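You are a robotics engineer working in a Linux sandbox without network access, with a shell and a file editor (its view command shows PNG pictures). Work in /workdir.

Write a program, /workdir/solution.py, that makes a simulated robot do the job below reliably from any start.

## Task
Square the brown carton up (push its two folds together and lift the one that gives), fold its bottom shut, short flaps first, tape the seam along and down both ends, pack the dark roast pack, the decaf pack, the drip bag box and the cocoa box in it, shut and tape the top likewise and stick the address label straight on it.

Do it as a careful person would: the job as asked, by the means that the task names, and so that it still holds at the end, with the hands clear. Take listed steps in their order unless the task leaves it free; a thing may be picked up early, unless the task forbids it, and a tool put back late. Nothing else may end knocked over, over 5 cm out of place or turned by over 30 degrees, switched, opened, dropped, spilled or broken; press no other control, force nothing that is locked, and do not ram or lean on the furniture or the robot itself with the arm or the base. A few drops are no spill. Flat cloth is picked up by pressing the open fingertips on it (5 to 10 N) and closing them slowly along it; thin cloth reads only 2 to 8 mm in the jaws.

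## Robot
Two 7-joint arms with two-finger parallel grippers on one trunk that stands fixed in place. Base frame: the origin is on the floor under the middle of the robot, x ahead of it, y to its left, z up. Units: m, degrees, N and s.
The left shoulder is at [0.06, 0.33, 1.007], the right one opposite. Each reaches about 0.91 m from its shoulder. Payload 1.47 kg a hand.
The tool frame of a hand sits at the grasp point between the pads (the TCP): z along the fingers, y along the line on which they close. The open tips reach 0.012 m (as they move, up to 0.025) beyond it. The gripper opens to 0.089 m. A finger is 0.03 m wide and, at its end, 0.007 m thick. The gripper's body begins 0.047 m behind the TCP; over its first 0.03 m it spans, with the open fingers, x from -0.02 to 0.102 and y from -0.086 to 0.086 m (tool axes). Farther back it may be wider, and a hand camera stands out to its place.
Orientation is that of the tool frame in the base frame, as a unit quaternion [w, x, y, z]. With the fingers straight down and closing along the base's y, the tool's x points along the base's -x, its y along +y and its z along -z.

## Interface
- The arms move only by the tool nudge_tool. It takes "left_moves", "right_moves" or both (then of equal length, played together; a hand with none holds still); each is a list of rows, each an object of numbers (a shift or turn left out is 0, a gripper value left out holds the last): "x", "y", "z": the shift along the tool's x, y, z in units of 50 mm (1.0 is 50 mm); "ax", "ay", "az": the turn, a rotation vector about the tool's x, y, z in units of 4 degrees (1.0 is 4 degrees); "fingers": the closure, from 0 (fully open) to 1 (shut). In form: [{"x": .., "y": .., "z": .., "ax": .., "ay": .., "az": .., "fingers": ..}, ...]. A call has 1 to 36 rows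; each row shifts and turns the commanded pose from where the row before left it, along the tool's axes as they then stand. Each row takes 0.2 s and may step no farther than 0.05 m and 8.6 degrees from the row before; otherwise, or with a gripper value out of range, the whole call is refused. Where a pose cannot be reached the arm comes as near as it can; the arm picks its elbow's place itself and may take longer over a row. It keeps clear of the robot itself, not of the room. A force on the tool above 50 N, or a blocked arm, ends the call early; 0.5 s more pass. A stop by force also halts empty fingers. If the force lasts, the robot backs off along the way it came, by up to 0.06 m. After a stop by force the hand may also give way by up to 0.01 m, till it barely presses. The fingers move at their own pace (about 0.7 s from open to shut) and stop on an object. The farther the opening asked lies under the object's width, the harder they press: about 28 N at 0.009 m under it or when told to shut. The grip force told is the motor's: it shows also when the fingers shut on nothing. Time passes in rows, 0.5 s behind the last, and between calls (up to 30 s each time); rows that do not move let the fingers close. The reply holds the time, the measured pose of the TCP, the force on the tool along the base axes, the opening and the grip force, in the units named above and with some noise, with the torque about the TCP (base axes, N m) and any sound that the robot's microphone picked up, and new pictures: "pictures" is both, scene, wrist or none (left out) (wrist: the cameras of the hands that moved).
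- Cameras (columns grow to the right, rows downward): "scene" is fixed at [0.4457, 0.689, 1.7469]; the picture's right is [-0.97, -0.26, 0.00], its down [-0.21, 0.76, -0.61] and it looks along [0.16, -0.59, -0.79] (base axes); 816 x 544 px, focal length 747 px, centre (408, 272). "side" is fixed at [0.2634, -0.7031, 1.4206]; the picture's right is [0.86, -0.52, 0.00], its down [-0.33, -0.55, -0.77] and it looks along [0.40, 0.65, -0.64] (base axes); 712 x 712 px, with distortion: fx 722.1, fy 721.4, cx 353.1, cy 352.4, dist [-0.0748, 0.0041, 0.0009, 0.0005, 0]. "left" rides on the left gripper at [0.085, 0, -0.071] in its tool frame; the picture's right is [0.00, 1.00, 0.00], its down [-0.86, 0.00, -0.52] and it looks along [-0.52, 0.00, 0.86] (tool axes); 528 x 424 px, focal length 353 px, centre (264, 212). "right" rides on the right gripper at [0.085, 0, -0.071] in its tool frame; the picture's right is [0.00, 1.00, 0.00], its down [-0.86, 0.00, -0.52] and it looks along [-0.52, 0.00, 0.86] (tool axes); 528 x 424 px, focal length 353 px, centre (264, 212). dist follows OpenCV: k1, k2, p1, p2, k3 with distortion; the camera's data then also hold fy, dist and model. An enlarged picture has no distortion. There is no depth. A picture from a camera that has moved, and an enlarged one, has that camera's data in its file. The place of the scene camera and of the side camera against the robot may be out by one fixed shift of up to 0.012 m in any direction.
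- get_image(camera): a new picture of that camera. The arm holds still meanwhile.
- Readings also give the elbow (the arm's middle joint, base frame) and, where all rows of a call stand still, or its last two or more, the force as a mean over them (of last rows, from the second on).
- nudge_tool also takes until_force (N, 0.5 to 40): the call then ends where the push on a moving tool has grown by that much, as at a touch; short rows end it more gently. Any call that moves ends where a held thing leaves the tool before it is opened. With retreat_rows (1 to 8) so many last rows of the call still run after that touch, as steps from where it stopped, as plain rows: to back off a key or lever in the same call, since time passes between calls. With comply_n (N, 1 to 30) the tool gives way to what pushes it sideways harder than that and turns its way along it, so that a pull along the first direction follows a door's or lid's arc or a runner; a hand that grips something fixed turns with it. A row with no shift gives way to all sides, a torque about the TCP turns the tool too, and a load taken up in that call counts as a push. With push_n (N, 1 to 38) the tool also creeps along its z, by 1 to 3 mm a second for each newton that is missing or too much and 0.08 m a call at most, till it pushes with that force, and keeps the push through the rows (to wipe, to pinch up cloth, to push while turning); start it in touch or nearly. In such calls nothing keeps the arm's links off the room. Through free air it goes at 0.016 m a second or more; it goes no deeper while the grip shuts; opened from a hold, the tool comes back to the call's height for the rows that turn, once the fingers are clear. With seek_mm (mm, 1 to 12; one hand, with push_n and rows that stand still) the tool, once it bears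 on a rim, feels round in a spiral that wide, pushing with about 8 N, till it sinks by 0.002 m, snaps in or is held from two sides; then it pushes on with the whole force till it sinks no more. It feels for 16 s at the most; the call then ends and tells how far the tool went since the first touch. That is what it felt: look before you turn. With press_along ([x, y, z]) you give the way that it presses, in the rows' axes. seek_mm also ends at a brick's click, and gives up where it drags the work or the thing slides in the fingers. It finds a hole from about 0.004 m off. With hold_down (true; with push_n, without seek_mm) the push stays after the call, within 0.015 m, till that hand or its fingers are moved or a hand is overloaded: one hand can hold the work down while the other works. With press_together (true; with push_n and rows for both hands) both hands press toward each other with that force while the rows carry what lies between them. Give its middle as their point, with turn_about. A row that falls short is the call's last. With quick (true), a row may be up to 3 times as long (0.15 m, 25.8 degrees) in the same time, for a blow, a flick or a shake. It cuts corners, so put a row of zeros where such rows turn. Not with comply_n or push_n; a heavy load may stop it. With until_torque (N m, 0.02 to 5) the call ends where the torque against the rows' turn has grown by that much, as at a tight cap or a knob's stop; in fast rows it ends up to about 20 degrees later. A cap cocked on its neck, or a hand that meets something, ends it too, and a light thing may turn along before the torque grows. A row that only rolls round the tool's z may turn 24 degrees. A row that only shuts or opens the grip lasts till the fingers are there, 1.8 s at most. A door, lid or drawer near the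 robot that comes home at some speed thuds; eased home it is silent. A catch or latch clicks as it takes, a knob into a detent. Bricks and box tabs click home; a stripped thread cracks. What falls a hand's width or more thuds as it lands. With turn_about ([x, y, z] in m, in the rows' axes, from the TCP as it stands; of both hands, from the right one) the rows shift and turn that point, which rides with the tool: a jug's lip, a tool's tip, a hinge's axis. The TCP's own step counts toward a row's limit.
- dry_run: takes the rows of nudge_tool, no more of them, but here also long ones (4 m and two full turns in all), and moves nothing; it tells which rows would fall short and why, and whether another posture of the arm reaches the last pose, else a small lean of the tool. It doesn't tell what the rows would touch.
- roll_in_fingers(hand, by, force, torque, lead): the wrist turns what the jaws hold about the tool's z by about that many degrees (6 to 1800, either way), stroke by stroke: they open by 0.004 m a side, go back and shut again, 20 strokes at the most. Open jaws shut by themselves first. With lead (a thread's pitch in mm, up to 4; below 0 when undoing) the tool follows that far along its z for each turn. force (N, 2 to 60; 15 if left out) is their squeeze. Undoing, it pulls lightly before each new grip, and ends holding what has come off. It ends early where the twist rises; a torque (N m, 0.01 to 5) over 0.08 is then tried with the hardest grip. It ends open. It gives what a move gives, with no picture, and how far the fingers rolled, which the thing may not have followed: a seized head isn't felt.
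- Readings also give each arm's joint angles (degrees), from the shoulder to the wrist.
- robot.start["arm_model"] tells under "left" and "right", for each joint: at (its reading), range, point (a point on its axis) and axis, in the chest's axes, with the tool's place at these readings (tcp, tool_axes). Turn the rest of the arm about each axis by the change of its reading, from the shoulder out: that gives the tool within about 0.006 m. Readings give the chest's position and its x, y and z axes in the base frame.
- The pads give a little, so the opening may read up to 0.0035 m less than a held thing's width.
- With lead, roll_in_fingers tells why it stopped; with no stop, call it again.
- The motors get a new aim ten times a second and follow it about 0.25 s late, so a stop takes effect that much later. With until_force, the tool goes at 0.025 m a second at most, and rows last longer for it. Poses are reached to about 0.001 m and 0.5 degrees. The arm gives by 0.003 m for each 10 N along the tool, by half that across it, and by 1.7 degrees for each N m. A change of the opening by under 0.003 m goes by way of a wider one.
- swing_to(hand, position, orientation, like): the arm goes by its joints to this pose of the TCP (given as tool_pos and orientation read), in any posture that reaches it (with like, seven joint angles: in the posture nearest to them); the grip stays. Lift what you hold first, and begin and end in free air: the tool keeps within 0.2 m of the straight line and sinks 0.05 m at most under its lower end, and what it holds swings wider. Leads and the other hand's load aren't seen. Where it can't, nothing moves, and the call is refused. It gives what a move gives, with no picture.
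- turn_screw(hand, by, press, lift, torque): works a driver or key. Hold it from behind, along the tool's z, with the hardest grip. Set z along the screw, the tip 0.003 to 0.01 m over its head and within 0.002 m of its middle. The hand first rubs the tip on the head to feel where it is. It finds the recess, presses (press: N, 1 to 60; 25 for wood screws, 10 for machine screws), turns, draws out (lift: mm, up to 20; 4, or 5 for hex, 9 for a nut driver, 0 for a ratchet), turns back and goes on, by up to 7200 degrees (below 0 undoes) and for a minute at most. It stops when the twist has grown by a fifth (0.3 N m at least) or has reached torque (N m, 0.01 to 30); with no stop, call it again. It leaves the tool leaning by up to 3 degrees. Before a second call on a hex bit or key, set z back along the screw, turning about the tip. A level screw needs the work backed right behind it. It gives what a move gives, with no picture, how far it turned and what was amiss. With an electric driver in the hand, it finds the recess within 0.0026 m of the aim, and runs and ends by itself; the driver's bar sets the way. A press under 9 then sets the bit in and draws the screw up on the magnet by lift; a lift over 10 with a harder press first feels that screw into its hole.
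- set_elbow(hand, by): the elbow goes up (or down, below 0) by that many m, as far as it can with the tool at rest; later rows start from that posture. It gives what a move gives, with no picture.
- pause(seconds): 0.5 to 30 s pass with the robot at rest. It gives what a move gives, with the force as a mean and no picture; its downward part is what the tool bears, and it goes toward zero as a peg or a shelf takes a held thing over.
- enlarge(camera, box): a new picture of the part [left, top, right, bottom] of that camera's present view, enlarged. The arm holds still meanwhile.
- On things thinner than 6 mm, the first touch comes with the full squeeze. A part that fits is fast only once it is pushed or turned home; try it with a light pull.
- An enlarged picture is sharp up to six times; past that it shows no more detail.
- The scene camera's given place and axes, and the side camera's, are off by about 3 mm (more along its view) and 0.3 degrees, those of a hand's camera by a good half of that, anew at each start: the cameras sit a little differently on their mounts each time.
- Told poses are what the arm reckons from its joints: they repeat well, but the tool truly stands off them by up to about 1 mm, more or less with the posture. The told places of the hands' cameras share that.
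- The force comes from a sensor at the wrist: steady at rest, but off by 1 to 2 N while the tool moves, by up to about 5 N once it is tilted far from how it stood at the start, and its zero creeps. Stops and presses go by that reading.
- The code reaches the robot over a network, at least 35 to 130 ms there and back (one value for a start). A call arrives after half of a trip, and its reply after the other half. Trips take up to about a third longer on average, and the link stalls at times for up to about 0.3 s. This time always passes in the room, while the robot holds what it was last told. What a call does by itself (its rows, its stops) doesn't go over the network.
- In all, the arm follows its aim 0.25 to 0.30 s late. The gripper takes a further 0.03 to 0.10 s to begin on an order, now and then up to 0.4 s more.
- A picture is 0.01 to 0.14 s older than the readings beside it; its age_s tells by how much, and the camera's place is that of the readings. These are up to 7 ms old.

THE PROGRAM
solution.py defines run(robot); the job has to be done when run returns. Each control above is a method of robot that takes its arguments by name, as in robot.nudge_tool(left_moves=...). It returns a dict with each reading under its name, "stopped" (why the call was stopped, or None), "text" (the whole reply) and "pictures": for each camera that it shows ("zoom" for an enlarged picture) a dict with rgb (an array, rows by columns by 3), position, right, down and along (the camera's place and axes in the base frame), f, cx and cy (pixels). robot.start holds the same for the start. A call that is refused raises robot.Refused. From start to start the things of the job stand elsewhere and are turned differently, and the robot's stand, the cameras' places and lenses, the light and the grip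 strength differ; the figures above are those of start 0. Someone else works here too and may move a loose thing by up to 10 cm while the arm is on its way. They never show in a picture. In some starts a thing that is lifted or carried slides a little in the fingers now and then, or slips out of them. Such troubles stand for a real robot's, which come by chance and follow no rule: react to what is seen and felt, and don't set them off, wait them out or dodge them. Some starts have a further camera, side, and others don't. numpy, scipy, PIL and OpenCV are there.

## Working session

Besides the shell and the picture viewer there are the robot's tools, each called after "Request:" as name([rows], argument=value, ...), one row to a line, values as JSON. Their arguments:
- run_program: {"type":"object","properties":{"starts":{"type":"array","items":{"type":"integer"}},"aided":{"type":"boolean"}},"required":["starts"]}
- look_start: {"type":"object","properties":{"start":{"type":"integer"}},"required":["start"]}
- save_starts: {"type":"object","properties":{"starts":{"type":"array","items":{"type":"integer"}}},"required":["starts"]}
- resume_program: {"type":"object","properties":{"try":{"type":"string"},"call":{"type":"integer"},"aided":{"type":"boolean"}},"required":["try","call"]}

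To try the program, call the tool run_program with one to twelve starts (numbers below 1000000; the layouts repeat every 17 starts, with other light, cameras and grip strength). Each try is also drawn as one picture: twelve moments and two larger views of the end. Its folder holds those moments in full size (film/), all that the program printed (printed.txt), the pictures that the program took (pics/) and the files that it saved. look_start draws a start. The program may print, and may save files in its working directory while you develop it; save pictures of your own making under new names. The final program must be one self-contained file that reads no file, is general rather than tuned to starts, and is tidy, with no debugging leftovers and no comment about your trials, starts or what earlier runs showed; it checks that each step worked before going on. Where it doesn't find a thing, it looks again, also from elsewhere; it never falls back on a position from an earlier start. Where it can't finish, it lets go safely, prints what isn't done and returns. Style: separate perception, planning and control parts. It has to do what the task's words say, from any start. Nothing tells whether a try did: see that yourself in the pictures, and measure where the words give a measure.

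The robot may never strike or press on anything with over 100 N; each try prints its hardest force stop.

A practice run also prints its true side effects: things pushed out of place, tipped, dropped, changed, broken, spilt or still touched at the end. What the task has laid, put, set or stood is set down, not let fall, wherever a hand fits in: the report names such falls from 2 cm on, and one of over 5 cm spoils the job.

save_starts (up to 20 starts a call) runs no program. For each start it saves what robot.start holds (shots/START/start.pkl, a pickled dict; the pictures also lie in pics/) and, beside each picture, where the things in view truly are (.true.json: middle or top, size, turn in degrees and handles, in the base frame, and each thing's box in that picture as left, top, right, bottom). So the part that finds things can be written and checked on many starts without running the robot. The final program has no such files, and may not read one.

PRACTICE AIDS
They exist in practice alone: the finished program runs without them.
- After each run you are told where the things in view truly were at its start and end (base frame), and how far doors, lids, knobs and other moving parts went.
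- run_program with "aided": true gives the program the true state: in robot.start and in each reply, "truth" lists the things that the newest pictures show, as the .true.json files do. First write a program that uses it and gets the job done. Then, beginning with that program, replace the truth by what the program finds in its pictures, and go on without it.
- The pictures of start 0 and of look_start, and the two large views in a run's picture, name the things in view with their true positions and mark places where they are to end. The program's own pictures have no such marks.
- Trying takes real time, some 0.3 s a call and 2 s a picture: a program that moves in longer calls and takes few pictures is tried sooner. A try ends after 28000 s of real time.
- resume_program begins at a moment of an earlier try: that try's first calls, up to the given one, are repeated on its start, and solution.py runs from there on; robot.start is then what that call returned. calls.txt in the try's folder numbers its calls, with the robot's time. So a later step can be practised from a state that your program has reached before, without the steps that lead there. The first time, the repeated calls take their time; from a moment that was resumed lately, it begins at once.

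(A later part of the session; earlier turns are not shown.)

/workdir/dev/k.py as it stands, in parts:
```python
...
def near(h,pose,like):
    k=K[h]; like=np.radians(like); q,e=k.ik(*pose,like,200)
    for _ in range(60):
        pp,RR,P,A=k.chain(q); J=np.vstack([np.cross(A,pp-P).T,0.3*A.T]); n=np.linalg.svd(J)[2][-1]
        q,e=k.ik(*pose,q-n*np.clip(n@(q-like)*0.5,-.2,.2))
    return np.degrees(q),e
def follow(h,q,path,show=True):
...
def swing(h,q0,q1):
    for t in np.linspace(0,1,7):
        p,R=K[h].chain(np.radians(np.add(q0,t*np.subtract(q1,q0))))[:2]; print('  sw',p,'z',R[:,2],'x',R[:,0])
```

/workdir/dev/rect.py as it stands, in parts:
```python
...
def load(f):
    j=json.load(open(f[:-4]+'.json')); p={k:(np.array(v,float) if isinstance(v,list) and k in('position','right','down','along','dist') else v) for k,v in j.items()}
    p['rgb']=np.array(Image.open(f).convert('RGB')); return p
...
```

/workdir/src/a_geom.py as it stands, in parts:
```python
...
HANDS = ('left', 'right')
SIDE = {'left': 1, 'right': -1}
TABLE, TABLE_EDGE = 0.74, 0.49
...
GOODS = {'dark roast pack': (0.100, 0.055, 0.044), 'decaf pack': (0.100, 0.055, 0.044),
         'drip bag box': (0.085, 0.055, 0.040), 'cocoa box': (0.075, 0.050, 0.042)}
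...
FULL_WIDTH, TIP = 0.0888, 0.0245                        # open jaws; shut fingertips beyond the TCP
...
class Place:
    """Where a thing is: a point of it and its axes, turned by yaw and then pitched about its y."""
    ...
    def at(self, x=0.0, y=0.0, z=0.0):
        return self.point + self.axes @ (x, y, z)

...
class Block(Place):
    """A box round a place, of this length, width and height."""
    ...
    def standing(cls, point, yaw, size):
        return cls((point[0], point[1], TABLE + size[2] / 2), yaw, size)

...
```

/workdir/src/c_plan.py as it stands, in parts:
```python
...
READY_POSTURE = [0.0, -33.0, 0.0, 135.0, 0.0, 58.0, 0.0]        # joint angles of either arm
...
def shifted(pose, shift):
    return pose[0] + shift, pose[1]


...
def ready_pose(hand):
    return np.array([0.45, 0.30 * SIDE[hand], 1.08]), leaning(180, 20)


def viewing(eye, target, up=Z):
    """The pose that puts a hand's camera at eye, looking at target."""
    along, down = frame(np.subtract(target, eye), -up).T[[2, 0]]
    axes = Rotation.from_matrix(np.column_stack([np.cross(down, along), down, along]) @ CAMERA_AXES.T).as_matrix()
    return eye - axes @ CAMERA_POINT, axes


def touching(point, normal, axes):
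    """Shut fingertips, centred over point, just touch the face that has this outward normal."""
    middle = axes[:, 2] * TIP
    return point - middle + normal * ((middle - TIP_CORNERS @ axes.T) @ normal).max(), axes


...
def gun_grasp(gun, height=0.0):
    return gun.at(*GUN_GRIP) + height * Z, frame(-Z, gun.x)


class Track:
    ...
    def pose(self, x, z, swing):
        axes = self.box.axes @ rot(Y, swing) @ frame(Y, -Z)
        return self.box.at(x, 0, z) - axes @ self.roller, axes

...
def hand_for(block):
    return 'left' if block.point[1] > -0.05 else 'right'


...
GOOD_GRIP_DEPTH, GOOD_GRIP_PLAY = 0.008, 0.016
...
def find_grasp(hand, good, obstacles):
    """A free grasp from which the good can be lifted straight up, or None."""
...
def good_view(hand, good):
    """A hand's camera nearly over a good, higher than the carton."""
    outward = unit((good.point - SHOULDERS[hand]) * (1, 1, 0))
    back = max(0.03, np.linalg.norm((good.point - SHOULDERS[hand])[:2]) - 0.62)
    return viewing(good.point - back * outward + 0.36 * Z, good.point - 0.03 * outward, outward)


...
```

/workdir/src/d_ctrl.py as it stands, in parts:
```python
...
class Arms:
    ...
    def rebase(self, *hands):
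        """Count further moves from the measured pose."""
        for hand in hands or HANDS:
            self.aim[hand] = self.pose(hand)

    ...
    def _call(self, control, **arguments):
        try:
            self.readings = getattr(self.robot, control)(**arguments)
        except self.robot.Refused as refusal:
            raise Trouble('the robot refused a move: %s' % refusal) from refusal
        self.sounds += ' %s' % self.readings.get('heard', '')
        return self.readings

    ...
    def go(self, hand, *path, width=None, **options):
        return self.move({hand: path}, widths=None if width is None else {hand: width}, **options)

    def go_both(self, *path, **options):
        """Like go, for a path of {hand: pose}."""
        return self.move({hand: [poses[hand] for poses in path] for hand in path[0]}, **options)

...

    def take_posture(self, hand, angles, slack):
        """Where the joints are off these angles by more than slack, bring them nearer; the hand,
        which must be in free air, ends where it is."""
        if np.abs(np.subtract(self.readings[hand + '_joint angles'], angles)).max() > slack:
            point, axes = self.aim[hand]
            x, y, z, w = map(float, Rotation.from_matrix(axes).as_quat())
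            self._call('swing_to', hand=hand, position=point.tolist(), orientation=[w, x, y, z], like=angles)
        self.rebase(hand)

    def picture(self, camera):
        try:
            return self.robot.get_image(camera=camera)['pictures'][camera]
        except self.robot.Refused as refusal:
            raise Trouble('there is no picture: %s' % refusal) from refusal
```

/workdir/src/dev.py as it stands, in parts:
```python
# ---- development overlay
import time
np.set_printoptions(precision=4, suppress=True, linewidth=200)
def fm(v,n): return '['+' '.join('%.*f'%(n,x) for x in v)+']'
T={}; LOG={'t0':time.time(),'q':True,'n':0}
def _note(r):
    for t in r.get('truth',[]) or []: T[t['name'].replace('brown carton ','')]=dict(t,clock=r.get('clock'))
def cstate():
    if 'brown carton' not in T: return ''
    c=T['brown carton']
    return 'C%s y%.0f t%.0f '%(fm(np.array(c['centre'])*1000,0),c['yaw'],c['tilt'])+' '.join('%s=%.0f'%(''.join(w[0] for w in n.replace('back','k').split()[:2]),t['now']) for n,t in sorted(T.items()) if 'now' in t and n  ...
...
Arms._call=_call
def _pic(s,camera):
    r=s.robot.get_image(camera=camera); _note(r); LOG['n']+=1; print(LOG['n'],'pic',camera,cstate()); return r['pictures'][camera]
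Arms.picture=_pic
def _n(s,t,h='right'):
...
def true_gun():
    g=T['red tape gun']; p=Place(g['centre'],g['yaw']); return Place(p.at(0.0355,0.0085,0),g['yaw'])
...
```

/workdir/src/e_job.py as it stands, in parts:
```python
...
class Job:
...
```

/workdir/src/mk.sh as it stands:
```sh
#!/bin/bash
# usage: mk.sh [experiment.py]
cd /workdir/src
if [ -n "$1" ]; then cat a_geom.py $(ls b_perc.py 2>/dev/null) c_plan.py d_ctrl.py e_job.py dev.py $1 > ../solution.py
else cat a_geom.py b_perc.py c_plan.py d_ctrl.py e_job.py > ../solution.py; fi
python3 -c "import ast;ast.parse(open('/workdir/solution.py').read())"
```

View /tmp/a.png

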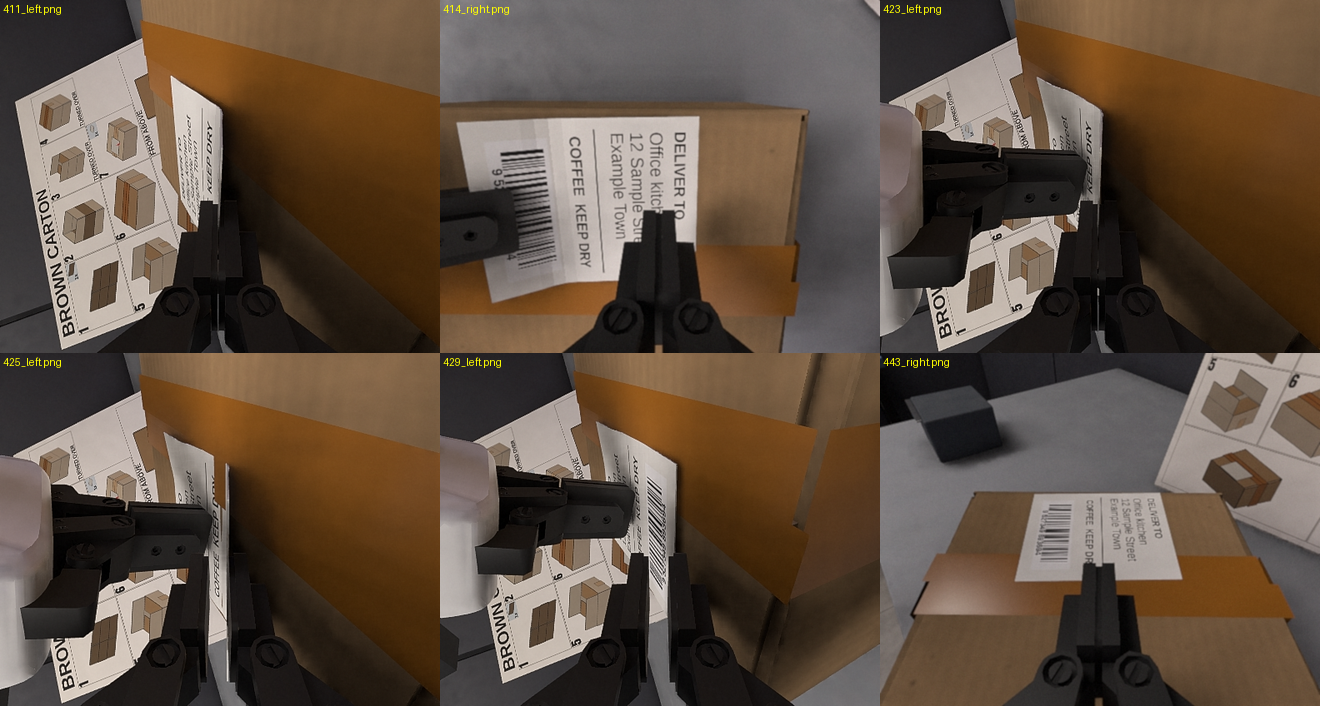

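```bash
cd /workdir; df -h . | tail -1; du -sh runs shots; ls shots | tr '\n' ' '; cat dev/k.py dev/lay.py; python3 -c "
import json;print(json.dumps(json.load(open('shots/7/pics/000_scene.true.json')))[:1800])"
```

```text
/dev/vda        252G  1.9G   80G   3% /
401M	runs
100M	shots
0 1 10 11 12 13 14 15 16 2 3 4 5 6 7 8 9 import pickle
for f in ('a_geom','c_plan'): exec(open(f'/workdir/src/{f}.py').read())
Rot=Rotation
exec(open('/workdir/dev/kin.py').read())
np.set_printoptions(precision=3,suppress=True,linewidth=200)
S=pickle.load(open('/workdir/shots/7/start.pkl','rb'))
K={h:Kin(S['arm_model'][h],np.array(S['chest position'])) for h in HANDS}
def near(h,pose,like):
    k=K[h]; like=np.radians(like); q,e=k.ik(*pose,like,200)
    for _ in range(60):
        pp,RR,P,A=k.chain(q); J=np.vstack([np.cross(A,pp-P).T,0.3*A.T]); n=np.linalg.svd(J)[2][-1]
        q,e=k.ik(*pose,q-n*np.clip(n@(q-like)*0.5,-.2,.2))
    return np.degrees(q),e
def follow(h,q,path,show=True):
    k=K[h]; q=np.radians(q); p0,R0=k.chain(q)[:2]; out=[]
    for p,R in path:
        w=Rot.from_matrix(R0.T@R).as_rotvec(); n=int(max(np.linalg.norm(p-p0)/0.01,np.linalg.norm(w)/0.04))+1; worst=0
        for t in np.linspace(0,1,n+1)[1:]:
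            q,e=k.ik(p0+t*(p-p0),R0@Rot.from_rotvec(t*w).as_matrix(),q); worst=max(worst,e)
        p0,R0=p,R; out.append(np.degrees(q))
        if show: print(np.round(p,3),np.round(np.degrees(q)).astype(int),'el',k.chain(q)[2][3],'ERR %.3f'%worst if worst>1e-3 else '')
    return out
def swing(h,q0,q1):
    for t in np.linspace(0,1,7):
        p,R=K[h].chain(np.radians(np.add(q0,t*np.subtract(q1,q0))))[:2]; print('  sw',p,'z',R[:,2],'x',R[:,0])
import json,glob,math,numpy as np,cv2
from PIL import Image
def things(s):
    T={}
    for f in sorted(glob.glob(f'/workdir/shots/{s}/pics/*.true.json')):
        for t in json.load(open(f))['things']: T.setdefault(t['name'],t)
    return T
if __name__=='__main__':
    ims=[]
    for s in range(17):
        T=things(s); im=np.full((230,390,3),255,np.uint8)
        px=lambda P:np.c_[(0.6-P[:,1])*300,(1.1-P[:,0])*300].round().astype(np.int32)
        def box(c,yaw,a0,a1,b0,b1,col,th=1):
            u=np.array([math.cos(math.radians(yaw)),math.sin(math.radians(yaw))]); v=np.array([-u[1],u[0]])
            P=np.array([np.array(c[:2])+a*u+b*v for a,b in((a0,b0),(a1,b0),(a1,b1),(a0,b1))])
            cv2.fillPoly(im,[px(P)],col) if th<0 else cv2.polylines(im,[px(P)],True,col,th)
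        c=T['brown carton']; box(c['centre'],c['yaw'],-.11,.30,-.15,.15,(200,170,120),-1); box(c['centre'],c['yaw'],-.11,.30,-.055,.055,(0,0,0))
        for n,col in(('dark roast pack',(200,0,0)),('decaf pack',(0,150,0)),('drip bag box',(0,0,220)),('cocoa box',(230,200,0)),('label feeder',(60,60,60)),('address label',(190,190,190)),('red tape gun',(255,120,120))):
            if n in T: t=T[n]; a,b=t['size'][0]/2,t['size'][1]/2; box(t['centre'],t['yaw'],-a,a,-b,b,col,-1)
        for x in(.5,.6,.7,.8,.9): cv2.line(im,(0,int((1.1-x)*300)),(8,int((1.1-x)*300)),(0,0,0))
        cv2.line(im,(0,183),(390,183),(0,0,0)); cv2.line(im,(180,183),(180,200),(0,0,0)); cv2.rectangle(im,(0,0),(389,229),(0,0,0))
        cv2.putText(im,str(s),(5,20),0,.6,(0,0,0),2); ims.append(im[:215])
    ims+=[ims[0]*0]*3
    Image.fromarray(np.vstack([np.hstack(ims[i:i+4]) for i in range(0,20,4)])).save('/workdir/v/a.png')
{"time_s": 0.0, "things": [{"name": "brown carton", "centre": [0.655, 0.1, 0.742], "size": [0.22, 0.111, 0.004], "yaw": -90.0, "tilt": 0, "foot_top_z": [0.74, 0.743]}, {"name": "dark roast pack", "centre": [0.588, 0.28, 0.762], "size": [0.1, 0.055, 0.044], "yaw": -95.0, "tilt": 0, "foot_top_z": [0.74, 0.784], "box": [256, 191, 294, 241]}, {"name": "brown carton inside", "top": [0.605, 0.099, 0.838], "size": [0.208, 0.178], "yaw": -90.0}, {"name": "decaf pack", "centre": [0.587, -0.27, 0.762], "size": [0.1, 0.055, 0.044], "yaw": -26.0, "tilt": 0, "foot_top_z": [0.74, 0.784], "box": [347, 427, 412, 469]}, {"name": "drip bag box", "centre": [0.876, 0.254, 0.76], "size": [0.085, 0.055, 0.04], "yaw": -134.0, "tilt": 0, "foot_top_z": [0.74, 0.78], "box": [383, 161, 417, 203]}, {"name": "cocoa box", "centre": [0.754, -0.317, 0.761], "size": [0.075, 0.05, 0.042], "yaw": -1.0, "tilt": 0, "foot_top_z":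 [0.74, 0.782], "box": [457, 402, 515, 456]}, {"name": "address label", "centre": [0.636, 0.43, 0.815], "size": [0.092, 0.11, 0.0], "yaw": -94.0, "tilt": 0, "foot_top_z": [0.814, 0.816], "box": [241, 130, 299, 168]}, {"name": "brown carton back bottom flap", "centre": [0.551, -0.091, 0.752], "handles": [[0.512, -0.126, 0.752]], "moves": "turns", "axis": [0.0, -1.0, 0.0], "pivot": [0.599, -0.091, 0.752], "now": 0.0, "shut_open": [90.0, 0.0], "box": [276, 310, 369, 433]}, {"name": "brown carton right bottom flap", "centre": [0.555, -0.106, 0.745], "handles": [[0.515, -0.075, 0.744]], "moves": "turns", "axis": [0.0, 1.0, -0.03], "pivot": [0.603, -0.106, 0.745], "now": -0.0, "shut_open": [90.0, 0.0], "box": [319, 408, 369, 433]}, {"name": "brown carton back wall", "centre": [0.655, -0.09, 0.752], "moves": "turns", "axis": [-1.0, 0.0, 0.0], "pivot": [0.655, -0.2, 0.75], "now": 178.0, "sh
```

```bash
cd /workdir; python3 - <<'EOF'
import pickle,numpy as np
for s in range(17):
    S=pickle.load(open(f'shots/{s}/start.pkl','rb'))
    print(s,S['left_tool_pos'],np.round(S['left_joint angles']).astype(int),S['right_tool_pos'],np.round(S['right_joint angles']).astype(int),S['chest position'],list(S['pictures']),[round(S['pictures'][k]['f']) for k in('left','right')],S['pictures']['left']['rgb'].shape)
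print({k:(v if k!='rgb' else 0) for k,v in S['pictures']['left'].items()})
print(S.keys())
EOF
head -30 src/x1.py
```

```text
0 [0.4607, 0.6566, 1.0197] [-27   8 -14  99   2  73 139] [0.4204, -0.1926, 1.0822] [  82  -29  -46  115  -21   86 -140] [-0.0, -0.0001, 1.0071] ['scene', 'right', 'left', 'side'] [353, 353] (424, 528, 3)
1 [0.4008, 0.2313, 1.0783] [  36  -25  -16  122   -7   82 -157] [0.446, -0.124, 1.0452] [  47   -8  -17  113   -3   75 -150] [0.0001, -0.0001, 1.007] ['scene', 'right', 'left', 'side'] [353, 353] (424, 528, 3)
2 [0.446, 0.6733, 1.041] [-28   8 -15  96   2  77 137] [0.3468, -0.6096, 1.0396] [-38 -15  -6 121  -2  74 137] [0.0001, 0.0001, 1.0069] ['scene', 'right', 'left', 'side'] [353, 353] (424, 528, 3)
3 [0.4172, 0.2004, 1.0688] [  85  -34  -49  118  -25   86 -136] [0.4469, -0.1197, 0.998] [  37   -7   -8  119   -1   68 -151] [-0.0001, 0.0002, 1.007] ['scene', 'right', 'left', 'side'] [353, 353] (424, 528, 3)
4 [0.3075, 0.645, 1.0123] [-32 -16 -18 125  -5  70 132] [0.3826, -0.0832, 1.0802] [  44  -14   -5  113   -1   81 -141] [0.0001, -0.0, 1.0071] ['scene', 'right', 'left', 'side'] [353, 353] (424, 528, 3)
5 [0.4513, 0.1019, 0.9928] [  27   -4    3  117    0   67 -150] [0.4141, -0.2067, 1.0612] [  80  -33  -46  121  -23   84 -139] [0.0, -0.0001, 1.007] ['scene', 'right', 'left', 'side'] [353, 353] (424, 528, 3)
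6 [0.4296, 0.1711, 1.0477] [  40  -15  -14  119   -4   76 -153] [0.5174, -0.3269, 0.9965] [ -86   35  103  114  -35   78 -152] [-0.0, -0.0, 1.007] ['scene', 'right', 'left', 'side'] [353, 353] (424, 528, 3)
7 [0.4177, 0.1982, 1.0662] [  85  -33  -49  118  -25   86 -137] [0.4521, -0.0992, 0.9935] [  30   -4    0  117    0   67 -150] [-0.0, 0.0, 1.0071] ['scene', 'right', 'left', 'side'] [353, 353] (424, 528, 3)
8 [0.2893, 0.6586, 0.9965] [-34 -15 -19 127  -5  68 129] [0.4588, -0.0614, 1.006] [  29    1    5  110    0   70 -146] [0.0001, 0.0002, 1.0071] ['scene', 'right', 'left', 'side'] [353, 353] (424, 528, 3)
9 [0.421, 0.1926, 1.0709] [  38  -19  -15  118   -5   80 -155] [0.4427, -0.1345, 1.0131] [  58  -10  -29  119   -5   70 -148] [0.0, 0.0001, 1.0069] ['scene', 'right', 'left', 'side'] [353, 353] (424, 528, 3)
10 [0.4128, 0.2098, 1.0452] [  38  -22  -16  125   -6   76 -156] [0.4196, -0.1959, 1.0655] [  81  -30  -47  118  -22   84 -139] [-0.0, -0.0, 1.007] ['scene', 'right', 'left', 'side'] [353, 353] (424, 528, 3)
11 [0.4104, 0.2146, 1.0545] [  37  -22  -16  124   -6   78 -156] [0.4321, -0.1653, 0.9936] [  83  -22  -52  126  -19   70 -140] [0.0, 0.0, 1.007] ['scene', 'right', 'left', 'side'] [353, 353] (424, 528, 3)
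12 [0.3556, 0.6006, 1.0986] [-52 -15   8 111   2  84 136] [0.5522, -0.2862, 1.0114] [ -71   26   90  104  -27   77 -154] [0.0, 0.0001, 1.0069] ['scene', 'right', 'left', 'side'] [353, 353] (424, 528, 3)
13 [0.4574, 0.2615, 1.056] [  69  -25  -49  117  -19   80 -154] [0.4609, -0.6554, 1.0213] [-12   8 -30  99   4  74 138] [0.0002, 0.0, 1.0072] ['scene', 'right', 'left', 'side'] [353, 353] (424, 528, 3)
14 [0.4513, 0.1022, 0.9965] [  27   -4    3  117    0   68 -150] [0.417, -0.2021, 1.0866] [  80  -31  -45  116  -22   87 -140] [-0.0, 0.0, 1.007] ['scene', 'right', 'left', 'side'] [353, 353] (424, 528, 3)
15 [0.3993, 0.2343, 1.0961] [  36  -25  -15  119   -6   85 -158] [0.4357, -0.1578, 1.0421] [  83  -21  -50  118  -16   77 -141] [-0.0, 0.0, 1.0069] ['scene', 'right', 'left', 'side'] [353, 353] (424, 528, 3)
16 [0.358, 0.5979, 1.0653] [-52 -16   8 117   2  79 136] [0.432, -0.1664, 0.9947] [  83  -23  -52  125  -19   70 -140] [0.0, -0.0001, 1.0069] ['scene', 'right', 'left', 'side'] [353, 353] (424, 528, 3)
{'position': array([0.2733, 0.5986, 1.1344]), 'right': array([0.0018, 1.    , 0.0022]), 'down': array([ 0.8564, -0.0026,  0.5163]), 'along': array([ 0.5163,  0.001 , -0.8564]), 'f': 352.8, 'cx': 264.0, 'cy': 212.0, 'age_s': 0.042, 'rgb': 0}
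dict_keys(['stopped', 'text', 'clock', 'left_tool_pos', 'left_orientation', 'left_wrist_force', 'left_wrist_torque', 'left_width', 'left_finger_force', 'left_joint angles', 'left_elbow', 'right_tool_pos', 'right_orientation', 'right_wrist_force', 'right_wrist_torque', 'right_width', 'right_finger_force', 'right_joint angles', 'right_elbow', 'chest position', 'chest axes', 'pictures', 'arm_model'])
def run(robot):
    _note(robot.start); j=Job(robot); a=j.arms
    try:
        a.go('left',shifted(a.aim['left'],0.1*Z+0.05*Y))
        for h in HANDS: a.swing(h,ready_pose(h))
        a.picture('scene')
        tube=Place([0.65,-0.0097,0.8535],0,-90)
        j.carry(tube,stand_up_path(tube),(0.025,-0.01)); a.picture('scene'); print(T['inside'])
        j.fold_flaps(98); a.picture('scene'); print(T['inside'])
        j.gun=true_gun(); j.take_gun(); a.picture('right'); print(T['red tape gun'])
    except Trouble as e: print('TROUBLE',e); a.picture('scene')
```

```bash
cd /workdir/src; python3 - <<'EOF'
s=open('d_ctrl.py').read()
old=s[s.index("    def take_posture"):s.index("    def picture")]
new='''    def swing(self, hand, pose, angles):
        """Go through free air to a pose, in the posture nearest to these joint angles."""
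        x, y, z, w = map(float, Rotation.from_matrix(pose[1]).as_quat())
        self._call('swing_to', hand=hand, position=pose[0].tolist(), orientation=[w, x, y, z], like=angles)
        self.rebase(hand)

    def take_posture(self, hand, angles, slack):
        """Where the joints are off these angles by more than slack, bring them nearer; the hand,
        which must be in free air, ends where it is."""
        if np.abs(np.subtract(self.readings[hand + '_joint angles'], angles)).max() > slack:
            self.swing(hand, self.aim[hand], angles)
        self.rebase(hand)

'''
open('d_ctrl.py','w').write(s.replace(old,new))
s=open('c_plan.py').read()
s=s.replace('''def touching(point''','''def table_view(hand, aside=0.25):
    """A hand's camera high over its half of the table; the fingers hide only the table's edge."""
    return viewing(np.array([0.44, aside * SIDE[hand], 1.29]), (0.56, aside * SIDE[hand], TABLE), X)


def carton_view(hand, point):
    """A hand's camera looks down at the carton from its own side, over the fingers."""
    eye = np.array([0.41, point[1] + 0.24 * SIDE[hand], point[2] + 0.41])
    return viewing(eye, point + (eye - point) * (0.3, 0.3, 0) - 0.04 * Z, point - eye + Z)


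def touching(point''',1)
open('c_plan.py','w').write(s)
EOF
cd ../dev; cat > /tmp/t.py <<'EOF'
exec(open('/workdir/dev/k.py').read())
for h in HANDS:
    q=near(h,ready_pose(h),READY_POSTURE)[0]; print(h,q)
    P=[table_view(h),ready_pose(h),table_view(h,0.45),ready_pose(h)]
    for p in ((0.65,0,0.74),(0.65,-0.01,0.85),(0.612,-0.04,0.891),(0.612,-0.08,0.80)): P+=[carton_view(h,np.array(p)),ready_pose(h)]
    follow(h,q,P)
EOF
python3 /tmp/t.py
```

```text
left [  0.981 -33.073   3.393 134.992   0.51   58.083   3.957]
[0.427 0.25  1.18 ] [  2 -51  10 141   0  47  12] el [-0.134  0.327  1.232] 
[0.45 0.3  1.08] [  1 -33   3 135   0  58   4] el [-0.056  0.329  1.281] 
[0.427 0.45  1.18 ] [ -1 -49 -16 139  -1  47 -16] el [-0.128  0.341  1.237] 
[0.45 0.3  1.08] [  1 -33   3 135   1  58   4] el [-0.056  0.329  1.281] 
[0.422 0.228 1.041] [ 39 -59 -35 169  16  15 -54] el [-0.099  0.498  1.194] 
[0.45 0.3  1.08] [  0 -33   4 135   1  58   4] el [-0.056  0.326  1.281] 
[0.422 0.218 1.151] [ 33 -58 -22 154  19  30 -45] el [-0.115  0.468  1.205] 
[0.45 0.3  1.08] [  0 -33   4 135   1  58   3] el [-0.056  0.325  1.281] 
[0.419 0.189 1.191] [ 34 -53 -18 145  22  38 -45] el [-0.099  0.458  1.224] 
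[0.45 0.3  1.08] [ -1 -33   5 135   2  58   3] el [-0.056  0.324  1.281] 
[0.419 0.149 1.1  ] [ 42 -51 -20 159  25  19 -47] el [-0.073  0.476  1.23 ] 
[0.45 0.3  1.08] [ -1 -33   5 135   2  58   3] el [-0.057  0.322  1.281] 
right [  0.98  -33.087   3.388 135.018   0.514  58.07    3.958]
[ 0.427 -0.25   1.18 ] [  2 -51  10 141   0  47  12] el [-0.134 -0.327  1.232] 
[ 0.45 -0.3   1.08] [  1 -33   3 135   0  58   4] el [-0.056 -0.329  1.281] 
[ 0.427 -0.45   1.18 ] [ -1 -49 -16 139  -1  47 -16] el [-0.128 -0.341  1.237] 
[ 0.45 -0.3   1.08] [  1 -33   3 135   1  58   4] el [-0.056 -0.329  1.281] 
[ 0.422 -0.228  1.041] [ 39 -59 -35 169  16  15 -54] el [-0.099 -0.498  1.195] 
[ 0.45 -0.3   1.08] [  0 -33   4 135   1  58   4] el [-0.056 -0.326  1.281] 
[ 0.422 -0.238  1.151] [ 32 -59 -24 153  19  33 -47] el [-0.12  -0.468  1.2  ] 
[ 0.45 -0.3   1.08] [  0 -33   4 135   1  58   3] el [-0.056 -0.325  1.281] 
[ 0.419 -0.269  1.191] [ 30 -56 -28 142  19  48 -53] el [-0.116 -0.461  1.209] 
[ 0.45 -0.3   1.08] [ -1 -33   5 135   2  58   3] el [-0.056 -0.324  1.281] 
[ 0.419 -0.309  1.1  ] [ 29 -60 -39 153  17  43 -64] el [-0.128 -0.47   1.19 ] 
[ 0.45 -0.3   1.08] [ -1 -33   5 135   2  58   3] el [-0.057 -0.323  1.281] 
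```

```bash
cd /workdir/src; python3 - <<'EOF'
s=open('dev.py').read()
old=s[s.index("def _pic(s,camera):"):s.index("Arms.picture=_pic")]
new='''import pickle
def _pic(s,camera):
    r=s.readings=s.robot.get_image(camera=camera); _note(r); LOG['n']+=1; print(LOG['n'],'t%.1f/%.0f'%(r['clock'],time.time()-LOG['t0']),'pic',camera,LOG.get('tag'),cstate()); p=r['pictures'][camera]
    pickle.dump(dict(p,rgb=cv2.imencode('.png',np.ascontiguousarray(p['rgb']))[1],tag=LOG.get('tag'),camera=camera,truth=r.get('truth'),T=dict(T),clock=r['clock'],width=r.get(camera+'_width')),open('d_%03d_%s.pkl'%(LOG['n'],camera),'wb'))
    return p
'''
s=s.replace(old,new).replace("T[t['name'].replace('brown carton ','')]=dict(t,clock=r.get('clock'))","T[t['name'].replace('brown carton ','')]=dict(t,clock=r.get('clock'))")
open('dev.py','w').write(s)
EOF
cat > x10.py <<'EOF'
def run(robot):
    _note(robot.start); j=Job(robot); a=j.arms; print('wall',time.time())
    for h in sorted(HANDS,key=lambda h:SIDE[h]*a.aim[h][0][1]): a.swing(h,table_view(h),READY_POSTURE)
    LOG['tag']='table'
    for h in HANDS: a.picture(h)
    T0=dict(T)
    goods={n:Block.standing(T[n]['centre'],T[n]['yaw'],GOODS[n]) for n in GOODS if n in T}
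    print('missing',[n for n in list(GOODS)+['red tape gun','address label'] if n not in T])
    todo={h:[(n,g) for n,g in goods.items() if hand_for(g)==h] for h in HANDS}
    for k in range(2):
        now={h:todo[h][k] for h in HANDS if len(todo[h])>k}
        a.go_both({h:good_view(h,g) for h,(n,g) in now.items()})
        for h,(n,g) in now.items(): LOG['tag']='good '+n; a.picture(h)
        for h,(n,g) in now.items():
            gr=find_grasp(h,g,[])
            if gr is not None:
                a.go(h,shifted(gr,0.085*Z),width=g.size[1]+GOOD_GRIP_PLAY); LOG['tag']='hover '+n; a.picture(h); a.go(h,good_view(h,g),width=FULL_WIDTH)
    a.go_both({h:table_view(h,0.42) for h in HANDS})
    LOG['tag']='table2'
    for h in HANDS: a.picture(h)
    gun=true_gun(); L=Place(T['address label']['centre'],T['address label']['yaw']+90)
    a.go_both({'left':good_view('left',L),'right':good_view('right',Place(gun.at(-0.03),0))})
    LOG['tag']='label'; a.picture('left'); LOG['tag']='gun'; a.picture('right')
    a.go('right',gun_grasp(gun,0.08),width=0.055); LOG['tag']='gunhover'; a.picture('right')
    print('moved',[(n,T0[n]['centre'],T[n]['centre']) for n in T0 if 'centre' in T0[n] and np.linalg.norm(np.subtract(T0[n]['centre'],T[n]['centre']))>0.003])
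    print('wall',time.time())
EOF
./mk.sh x10.py
```

```text
(no output)
```

Request:
run_program(starts=[18,19,20,21], aided=true)

```text
start 18: the program crashed; ended at 8 s after 3 calls; force stops 0; side effects: none; picture: runs/059_start18/film.png
truly, at the start (base frame, m): brown carton middle [0.68, 0.035, 0.742], turned -90.0 degrees; dark roast pack middle [0.588, 0.385, 0.762], turned -69.0 degrees; brown carton inside top [0.63, 0.035, 0.838], turned -90.0 degrees; decaf pack middle [0.585, -0.332, 0.762], turned -2.0 degrees; drip bag box middle [0.543, 0.261, 0.76], turned -33.0 degrees; cocoa box middle [0.693, -0.322, 0.761], turned -1.0 degrees; address label middle [0.678, 0.335, 0.815], turned -90.0 degrees; brown carton back bottom flap middle [0.576, -0.155, 0.752], turned to 0.0 degrees (shut 90.0, open 0.0); brown carton right bottom flap middle [0.58, -0.17, 0.745], turned to -0.0 degrees (shut 90.0, open 0.0); brown carton left bottom flap middle [0.58, 0.05, 0.749], turned to 0.0 degrees (shut 90.0, open 0.0); brown carton front bottom flap middle [0.576, 0.035, 0.742], turned to 0.0 degrees (shut 90.0, open 0.0); brown carton back wall middle [0.68, -0.155, 0.752], turned to 178.0 degrees (shut 90.0, open 0.0); brown carton right wall middle [0.68, -0.17, 0.745], turned to 2.0 degrees (shut 90.0, open 0.0); brown carton left wall middle [0.68, 0.05, 0.749], turned to 2.0 degrees (shut 90.0, open 0.0); label feeder middle [0.706, 0.335, 0.777], turned -90.0 degrees
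truly, at the end (base frame, m): brown carton middle [0.68, 0.035, 0.742], turned -90.0 degrees; dark roast pack middle [0.588, 0.385, 0.762], turned -69.0 degrees; brown carton inside top [0.63, 0.035, 0.838], turned -90.0 degrees; decaf pack middle [0.585, -0.332, 0.762], turned -2.0 degrees; drip bag box middle [0.543, 0.261, 0.76], turned -33.0 degrees; cocoa box middle [0.693, -0.322, 0.761], turned -1.0 degrees; address label middle [0.678, 0.335, 0.815], turned -90.0 degrees
truly, parts that move: brown carton back bottom flap turns from 90 (shut) to 0 (open) degrees: 0 at the start, 0 to 0 on the way, 0 at the end; brown carton right bottom flap turns from 90 (shut) to 0 (open) degrees: -0 at the start, -0 to -0 on the way, -0 at the end; brown carton left bottom flap turns from 90 (shut) to 0 (open) degrees: 0 at the start, 0 to 0 on the way, 0 at the end; brown carton front bottom flap turns from 90 (shut) to 0 (open) degrees: 0 at the start, 0 to 0 on the way, 0 at the end; brown carton back wall turns from 90 (shut) to 0 (open) degrees: 178 at the start, 178 to 178 on the way, 178 at the end; brown carton right wall turns from 90 (shut) to 0 (open) degrees: 2 at the start, 2 to 2 on the way, 2 at the end; brown carton left wall turns from 90 (shut) to 0 (open) degrees: 2 at the start, 2 to 2 on the way, 2 at the end
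wall 1798070755.0599482
1 t3.9/3 r[427 -250 1180] F[-0.1 0.1 0.2] w89 q[8 -50 6 141 -7 47 17] 
       C[680 35 742] y-90 t0 
2 t8.0/6 l[428 250 1180] F[2.3 -1.7 0.8] w89 q[8 -50 7 140 -6 47 16] 
Traceback (most recent call last):
  File "solution.py", line 942, in run
    for h in HANDS: a.picture(h)
                    ~~~~~~~~~^^^
  File "solution.py", line 912, in _pic
    r=s.readings=s.robot.get_image(camera=camera); _note(r); LOG['n']+=1; print(LOG['n'],'t%.1f/%.0f'%(r['clock'],time.time()-LOG['t0']),'pic',camera,LOG.get('tag'),cstate()); p=r['pictures'][camera]
                                                                                                       ~^^^^^^^^^
KeyError: 'clock'

start 19: the program crashed; ended at 7 s after 3 calls; force stops 0; side effects: none; picture: runs/059_start19/film.png
truly, at the start (base frame, m): brown carton middle [0.68, -0.015, 0.742], turned -90.0 degrees; dark roast pack middle [0.54, 0.241, 0.762], turned -98.0 degrees; brown carton inside top [0.63, -0.015, 0.838], turned -90.0 degrees; decaf pack middle [0.585, -0.382, 0.762], turned -2.0 degrees; drip bag box middle [0.715, 0.162, 0.76], turned -3.0 degrees; cocoa box middle [0.741, -0.373, 0.761], turned -12.0 degrees; address label middle [0.678, 0.285, 0.815], turned -90.0 degrees; brown carton left bottom flap middle [0.58, 0.0, 0.749], turned to 0.0 degrees (shut 90.0, open 0.0); label feeder middle [0.706, 0.285, 0.777], turned -90.0 degrees; brown carton front bottom flap middle [0.576, -0.015, 0.742], turned to 0.0 degrees (shut 90.0, open 0.0); brown carton left wall middle [0.68, 0.0, 0.749], turned to 2.0 degrees (shut 90.0, open 0.0)
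truly, at the end (base frame, m): brown carton middle [0.68, -0.015, 0.742], turned -90.0 degrees; dark roast pack middle [0.54, 0.241, 0.762], turned -98.0 degrees; brown carton inside top [0.63, -0.015, 0.838], turned -90.0 degrees; decaf pack middle [0.585, -0.382, 0.762], turned -2.0 degrees; drip bag box middle [0.715, 0.162, 0.76], turned -3.0 degrees; cocoa box middle [0.741, -0.373, 0.761], turned -12.0 degrees; address label middle [0.678, 0.285, 0.815], turned -90.0 degrees
truly, parts that move: brown carton left bottom flap turns from 90 (shut) to 0 (open) degrees: 0 at the start, 0 to 0 on the way, 0 at the end; brown carton front bottom flap turns from 90 (shut) to 0 (open) degrees: 0 at the start, 0 to 0 on the way, 0 at the end; brown carton left wall turns from 90 (shut) to 0 (open) degrees: 2 at the start, 2 to 2 on the way, 2 at the end
wall 1798070755.9482937
1 t4.1/4 l[427 250 1180] F[0.1 -0.6 -0.3] w89 q[7 -50 7 140 -6 47 16] 
       C[680 -15 742] y-90 t0 
2 t7.2/6 r[427 -250 1180] F[1.0 -1.7 0.4] w89 q[8 -50 7 141 -6 47 16] 
Traceback (most recent call last):
  File "solution.py", line 942, in run
    for h in HANDS: a.picture(h)
                    ~~~~~~~~~^^^
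  File "solution.py", line 912, in _pic
    r=s.readings=s.robot.get_image(camera=camera); _note(r); LOG['n']+=1; print(LOG['n'],'t%.1f/%.0f'%(r['clock'],time.time()-LOG['t0']),'pic',camera,LOG.get('tag'),cstate()); p=r['pictures'][camera]
                                                                                                       ~^^^^^^^^^
KeyError: 'clock'

start 20: the program crashed; ended at 8 s after 3 calls; force stops 0; side effects: none; picture: runs/059_start20/film.png
truly, at the start (base frame, m): brown carton middle [0.648, 0.022, 0.742], turned -88.0 degrees; dark roast pack middle [0.567, 0.272, 0.762], turned -90.0 degrees; brown carton inside top [0.598, 0.02, 0.838], turned -88.0 degrees; decaf pack middle [0.601, -0.317, 0.762], turned -10.0 degrees; drip bag box middle [0.706, 0.206, 0.76], turned -176.0 degrees; cocoa box middle [0.77, -0.325, 0.761], turned -153.0 degrees; address label middle [0.642, 0.326, 0.815], turned -90.0 degrees; label feeder middle [0.67, 0.325, 0.777], turned -90.0 degrees; brown carton left bottom flap middle [0.547, 0.033, 0.749], turned to 0.0 degrees (shut 90.0, open 0.0); brown carton front bottom flap middle [0.544, 0.018, 0.742], turned to 0.0 degrees (shut 90.0, open 0.0); brown carton back bottom flap middle [0.551, -0.172, 0.752], turned to 0.0 degrees (shut 90.0, open 0.0); brown carton right bottom flap middle [0.555, -0.187, 0.745], turned to -0.0 degrees (shut 90.0, open 0.0); brown carton left wall middle [0.647, 0.037, 0.749], turned to 2.0 degrees (shut 90.0, open 0.0); brown carton back wall middle [0.654, -0.168, 0.752], turned to 178.0 degrees (shut 90.0, open 0.0); brown carton right wall middle [0.655, -0.183, 0.745], turned to 2.0 degrees (shut 90.0, open 0.0); brown carton left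 top flap middle [0.747, 0.04, 0.749], turned to 0.0 degrees (shut 90.0, open 0.0)
truly, at the end (base frame, m): brown carton middle [0.648, 0.022, 0.742], turned -88.0 degrees; dark roast pack middle [0.567, 0.272, 0.762], turned -90.0 degrees; brown carton inside top [0.598, 0.02, 0.838], turned -88.0 degrees; decaf pack middle [0.601, -0.317, 0.762], turned -10.0 degrees; drip bag box middle [0.706, 0.206, 0.76], turned -176.0 degrees; cocoa box middle [0.77, -0.325, 0.761], turned -153.0 degrees; address label middle [0.642, 0.326, 0.815], turned -90.0 degrees
truly, parts that move: brown carton left bottom flap turns from 90 (shut) to 0 (open) degrees: 0 at the start, 0 to 0 on the way, 0 at the end; brown carton front bottom flap turns from 90 (shut) to 0 (open) degrees: 0 at the start, 0 to 0 on the way, 0 at the end; brown carton back bottom flap turns from 90 (shut) to 0 (open) degrees: 0 at the start, 0 to 0 on the way, 0 at the end; brown carton right bottom flap turns from 90 (shut) to 0 (open) degrees: -0 at the start, -0 to -0 on the way, -0 at the end; brown carton left wall turns from 90 (shut) to 0 (open) degrees: 2 at the start, 2 to 2 on the way, 2 at the end; brown carton back wall turns from 90 (shut) to 0 (open) degrees: 178 at the start, 178 to 178 on the way, 178 at the end; brown carton right wall turns from 90 (shut) to 0 (open) degrees: 2 at the start, 2 to 2 on the way, 2 at the end; brown carton left top flap turns from 90 (shut) to 0 (open) degrees: 0 at the start, 0 to 0 on the way, 0 at the end
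wall 1798070754.8308485
1 t3.9/3 r[428 -250 1180] F[0.0 0.2 0.1] w89 q[8 -50 6 140 -7 47 17] 
       C[648 22 742] y-88 t0 
2 t7.9/7 l[428 250 1180] F[-0.3 0.0 -0.2] w89 q[7 -50 7 140 -6 47 16] 
Traceback (most recent call last):
  File "solution.py", line 942, in run
    for h in HANDS: a.picture(h)
                    ~~~~~~~~~^^^
  File "solution.py", line 912, in _pic
    r=s.readings=s.robot.get_image(camera=camera); _note(r); LOG['n']+=1; print(LOG['n'],'t%.1f/%.0f'%(r['clock'],time.time()-LOG['t0']),'pic',camera,LOG.get('tag'),cstate()); p=r['pictures'][camera]
                                                                                                       ~^^^^^^^^^
KeyError: 'clock'

start 21: the program crashed; ended at 8 s after 3 calls; force stops 0; side effects: none; picture: runs/059_start21/film.png
truly, at the start (base frame, m): brown carton middle [0.694, 0.093, 0.742], turned -105.0 degrees; dark roast pack middle [0.621, 0.399, 0.762], turned -149.0 degrees; brown carton inside top [0.646, 0.106, 0.838], turned -105.0 degrees; decaf pack middle [0.562, -0.261, 0.762], turned 10.0 degrees; drip bag box middle [0.694, 0.271, 0.76], turned -3.0 degrees; cocoa box middle [0.763, -0.271, 0.761], turned -11.0 degrees; address label middle [0.758, 0.414, 0.815], turned -120.0 degrees; brown carton back bottom flap middle [0.546, -0.064, 0.752], turned to 0.0 degrees (shut 90.0, open 0.0); brown carton right bottom flap middle [0.545, -0.08, 0.745], turned to -0.0 degrees (shut 90.0, open 0.0); brown carton back wall middle [0.646, -0.091, 0.752], turned to 178.0 degrees (shut 90.0, open 0.0); brown carton right wall middle [0.642, -0.106, 0.745], turned to 2.0 degrees (shut 90.0, open 0.0); brown carton front bottom flap middle [0.594, 0.119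, 0.742], turned to 0.0 degrees (shut 90.0, open 0.0); brown carton left bottom flap middle [0.601, 0.133, 0.749], turned to 0.0 degrees (shut 90.0, open 0.0); brown carton back top flap middle [0.746, -0.117, 0.752], turned to 0.0 degrees (shut 90.0, open 0.0); brown carton right top flap middle [0.739, -0.131, 0.745], turned to -0.0 degrees (shut 90.0, open 0.0); brown carton left wall middle [0.698, 0.108, 0.749], turned to 2.0 degrees (shut 90.0, open 0.0)
truly, at the end (base frame, m): brown carton middle [0.694, 0.093, 0.742], turned -105.0 degrees; dark roast pack middle [0.621, 0.399, 0.762], turned -149.0 degrees; brown carton inside top [0.646, 0.106, 0.838], turned -105.0 degrees; decaf pack middle [0.562, -0.261, 0.762], turned 10.0 degrees; drip bag box middle [0.694, 0.271, 0.76], turned -3.0 degrees; cocoa box middle [0.763, -0.271, 0.761], turned -11.0 degrees; address label middle [0.758, 0.414, 0.815], turned -120.0 degrees
truly, parts that move: brown carton back bottom flap turns from 90 (shut) to 0 (open) degrees: 0 at the start, 0 to 0 on the way, 0 at the end; brown carton right bottom flap turns from 90 (shut) to 0 (open) degrees: -0 at the start, -0 to -0 on the way, -0 at the end; brown carton back wall turns from 90 (shut) to 0 (open) degrees: 178 at the start, 178 to 178 on the way, 178 at the end; brown carton right wall turns from 90 (shut) to 0 (open) degrees: 2 at the start, 2 to 2 on the way, 2 at the end; brown carton front bottom flap turns from 90 (shut) to 0 (open) degrees: 0 at the start, 0 to 0 on the way, 0 at the end; brown carton left bottom flap turns from 90 (shut) to 0 (open) degrees: 0 at the start, 0 to 0 on the way, 0 at the end; brown carton back top flap turns from 90 (shut) to 0 (open) degrees: 0 at the start, 0 to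 0 on the way, 0 at the end; brown carton right top flap turns from 90 (shut) to 0 (open) degrees: -0 at the start, -0 to -0 on the way, -0 at the end
wall 1798070752.1346457
1 t4.0/4 r[427 -250 1180] F[-0.1 0.1 0.1] w89 q[8 -50 7 140 -6 47 16] 
       C[694 93 742] y-105 t0 
2 t7.8/7 l[427 250 1180] F[-0.2 -0.1 0.3] w89 q[7 -50 7 140 -6 47 16] 
Traceback (most recent call last):
  File "solution.py", line 942, in run
    for h in HANDS: a.picture(h)
                    ~~~~~~~~~^^^
  File "solution.py", line 912, in _pic
    r=s.readings=s.robot.get_image(camera=camera); _note(r); LOG['n']+=1; print(LOG['n'],'t%.1f/%.0f'%(r['clock'],time.time()-LOG['t0']),'pic',camera,LOG.get('tag'),cstate()); p=r['pictures'][camera]
                                                                                                       ~^^^^^^^^^
KeyError: 'clock'
```

```bash
cd /workdir; grep -H "wall 1\|missing\|moved" runs/0{59,6[0-2]}_*/printed.txt | cut -c1-220
```

```text
runs/059_start18/printed.txt:wall 1798070755.0599482
runs/059_start19/printed.txt:wall 1798070755.9482937
runs/059_start20/printed.txt:wall 1798070754.8308485
runs/059_start21/printed.txt:wall 1798070752.1346457grep: runs/06[0-2]_*/printed.txt: No such file or directory
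```

```bash
cd /workdir/src; python3 - <<'EOF'
s=open('dev.py').read()
s=s.replace("r=s.readings=s.robot.get_image(camera=camera); _note(r); LOG['n']+=1; print(LOG['n'],'t%.1f/%.0f'%(r['clock'],time.time()-LOG['t0'])","r=s.robot.get_image(camera=camera); _note(r); LOG['n']+=1; print(LOG['n'],'t%.1f/%.0f'%(s.readings['clock'],time.time()-LOG['t0'])")
s=s.replace("clock=r['clock'],width=r.get(camera+'_width')","clock=s.readings['clock'],width=s.readings.get(camera+'_width')")
s=s.replace("import time\n","import time,builtins\n_LOGF=open('log.txt','w')\ndef print(*a): builtins.print(*a,file=_LOGF,flush=True)\ndef say(*a): print(*a); builtins.print(*a)\n",1)
s=s.replace("dict(t,clock=r.get('clock'))","dict(t,clock=LOG['n'])")
open('dev.py','w').write(s)
EOF
sed -i "s/print('wall'/say('wall'/; s/print('moved'/say('moved'/; s/print('missing'/say('missing'/" x10.py; ./mk.sh x10.py; cat ../dev/log.sh
```

```text
#!/bin/bash
# compact log: log.sh run from to
grep -v '^      C' /workdir/runs/$1_*/printed.txt | sed -e 's/ q\[[^]]*\]//g; s/ el \[.*//; s/ dev \[[^]]*\] \[[^]]*\]//; s/; the commanded pose.*//' | paste -sd' ' | sed 's/ \([0-9]* \(t[0-9]\|pic\)\)/\n\1/g' | sed 's/  */ /g; s/\.[0-9]\/[0-9]*//' | cut -c1-${4:-170} | sed -n "$2,$3p"
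```

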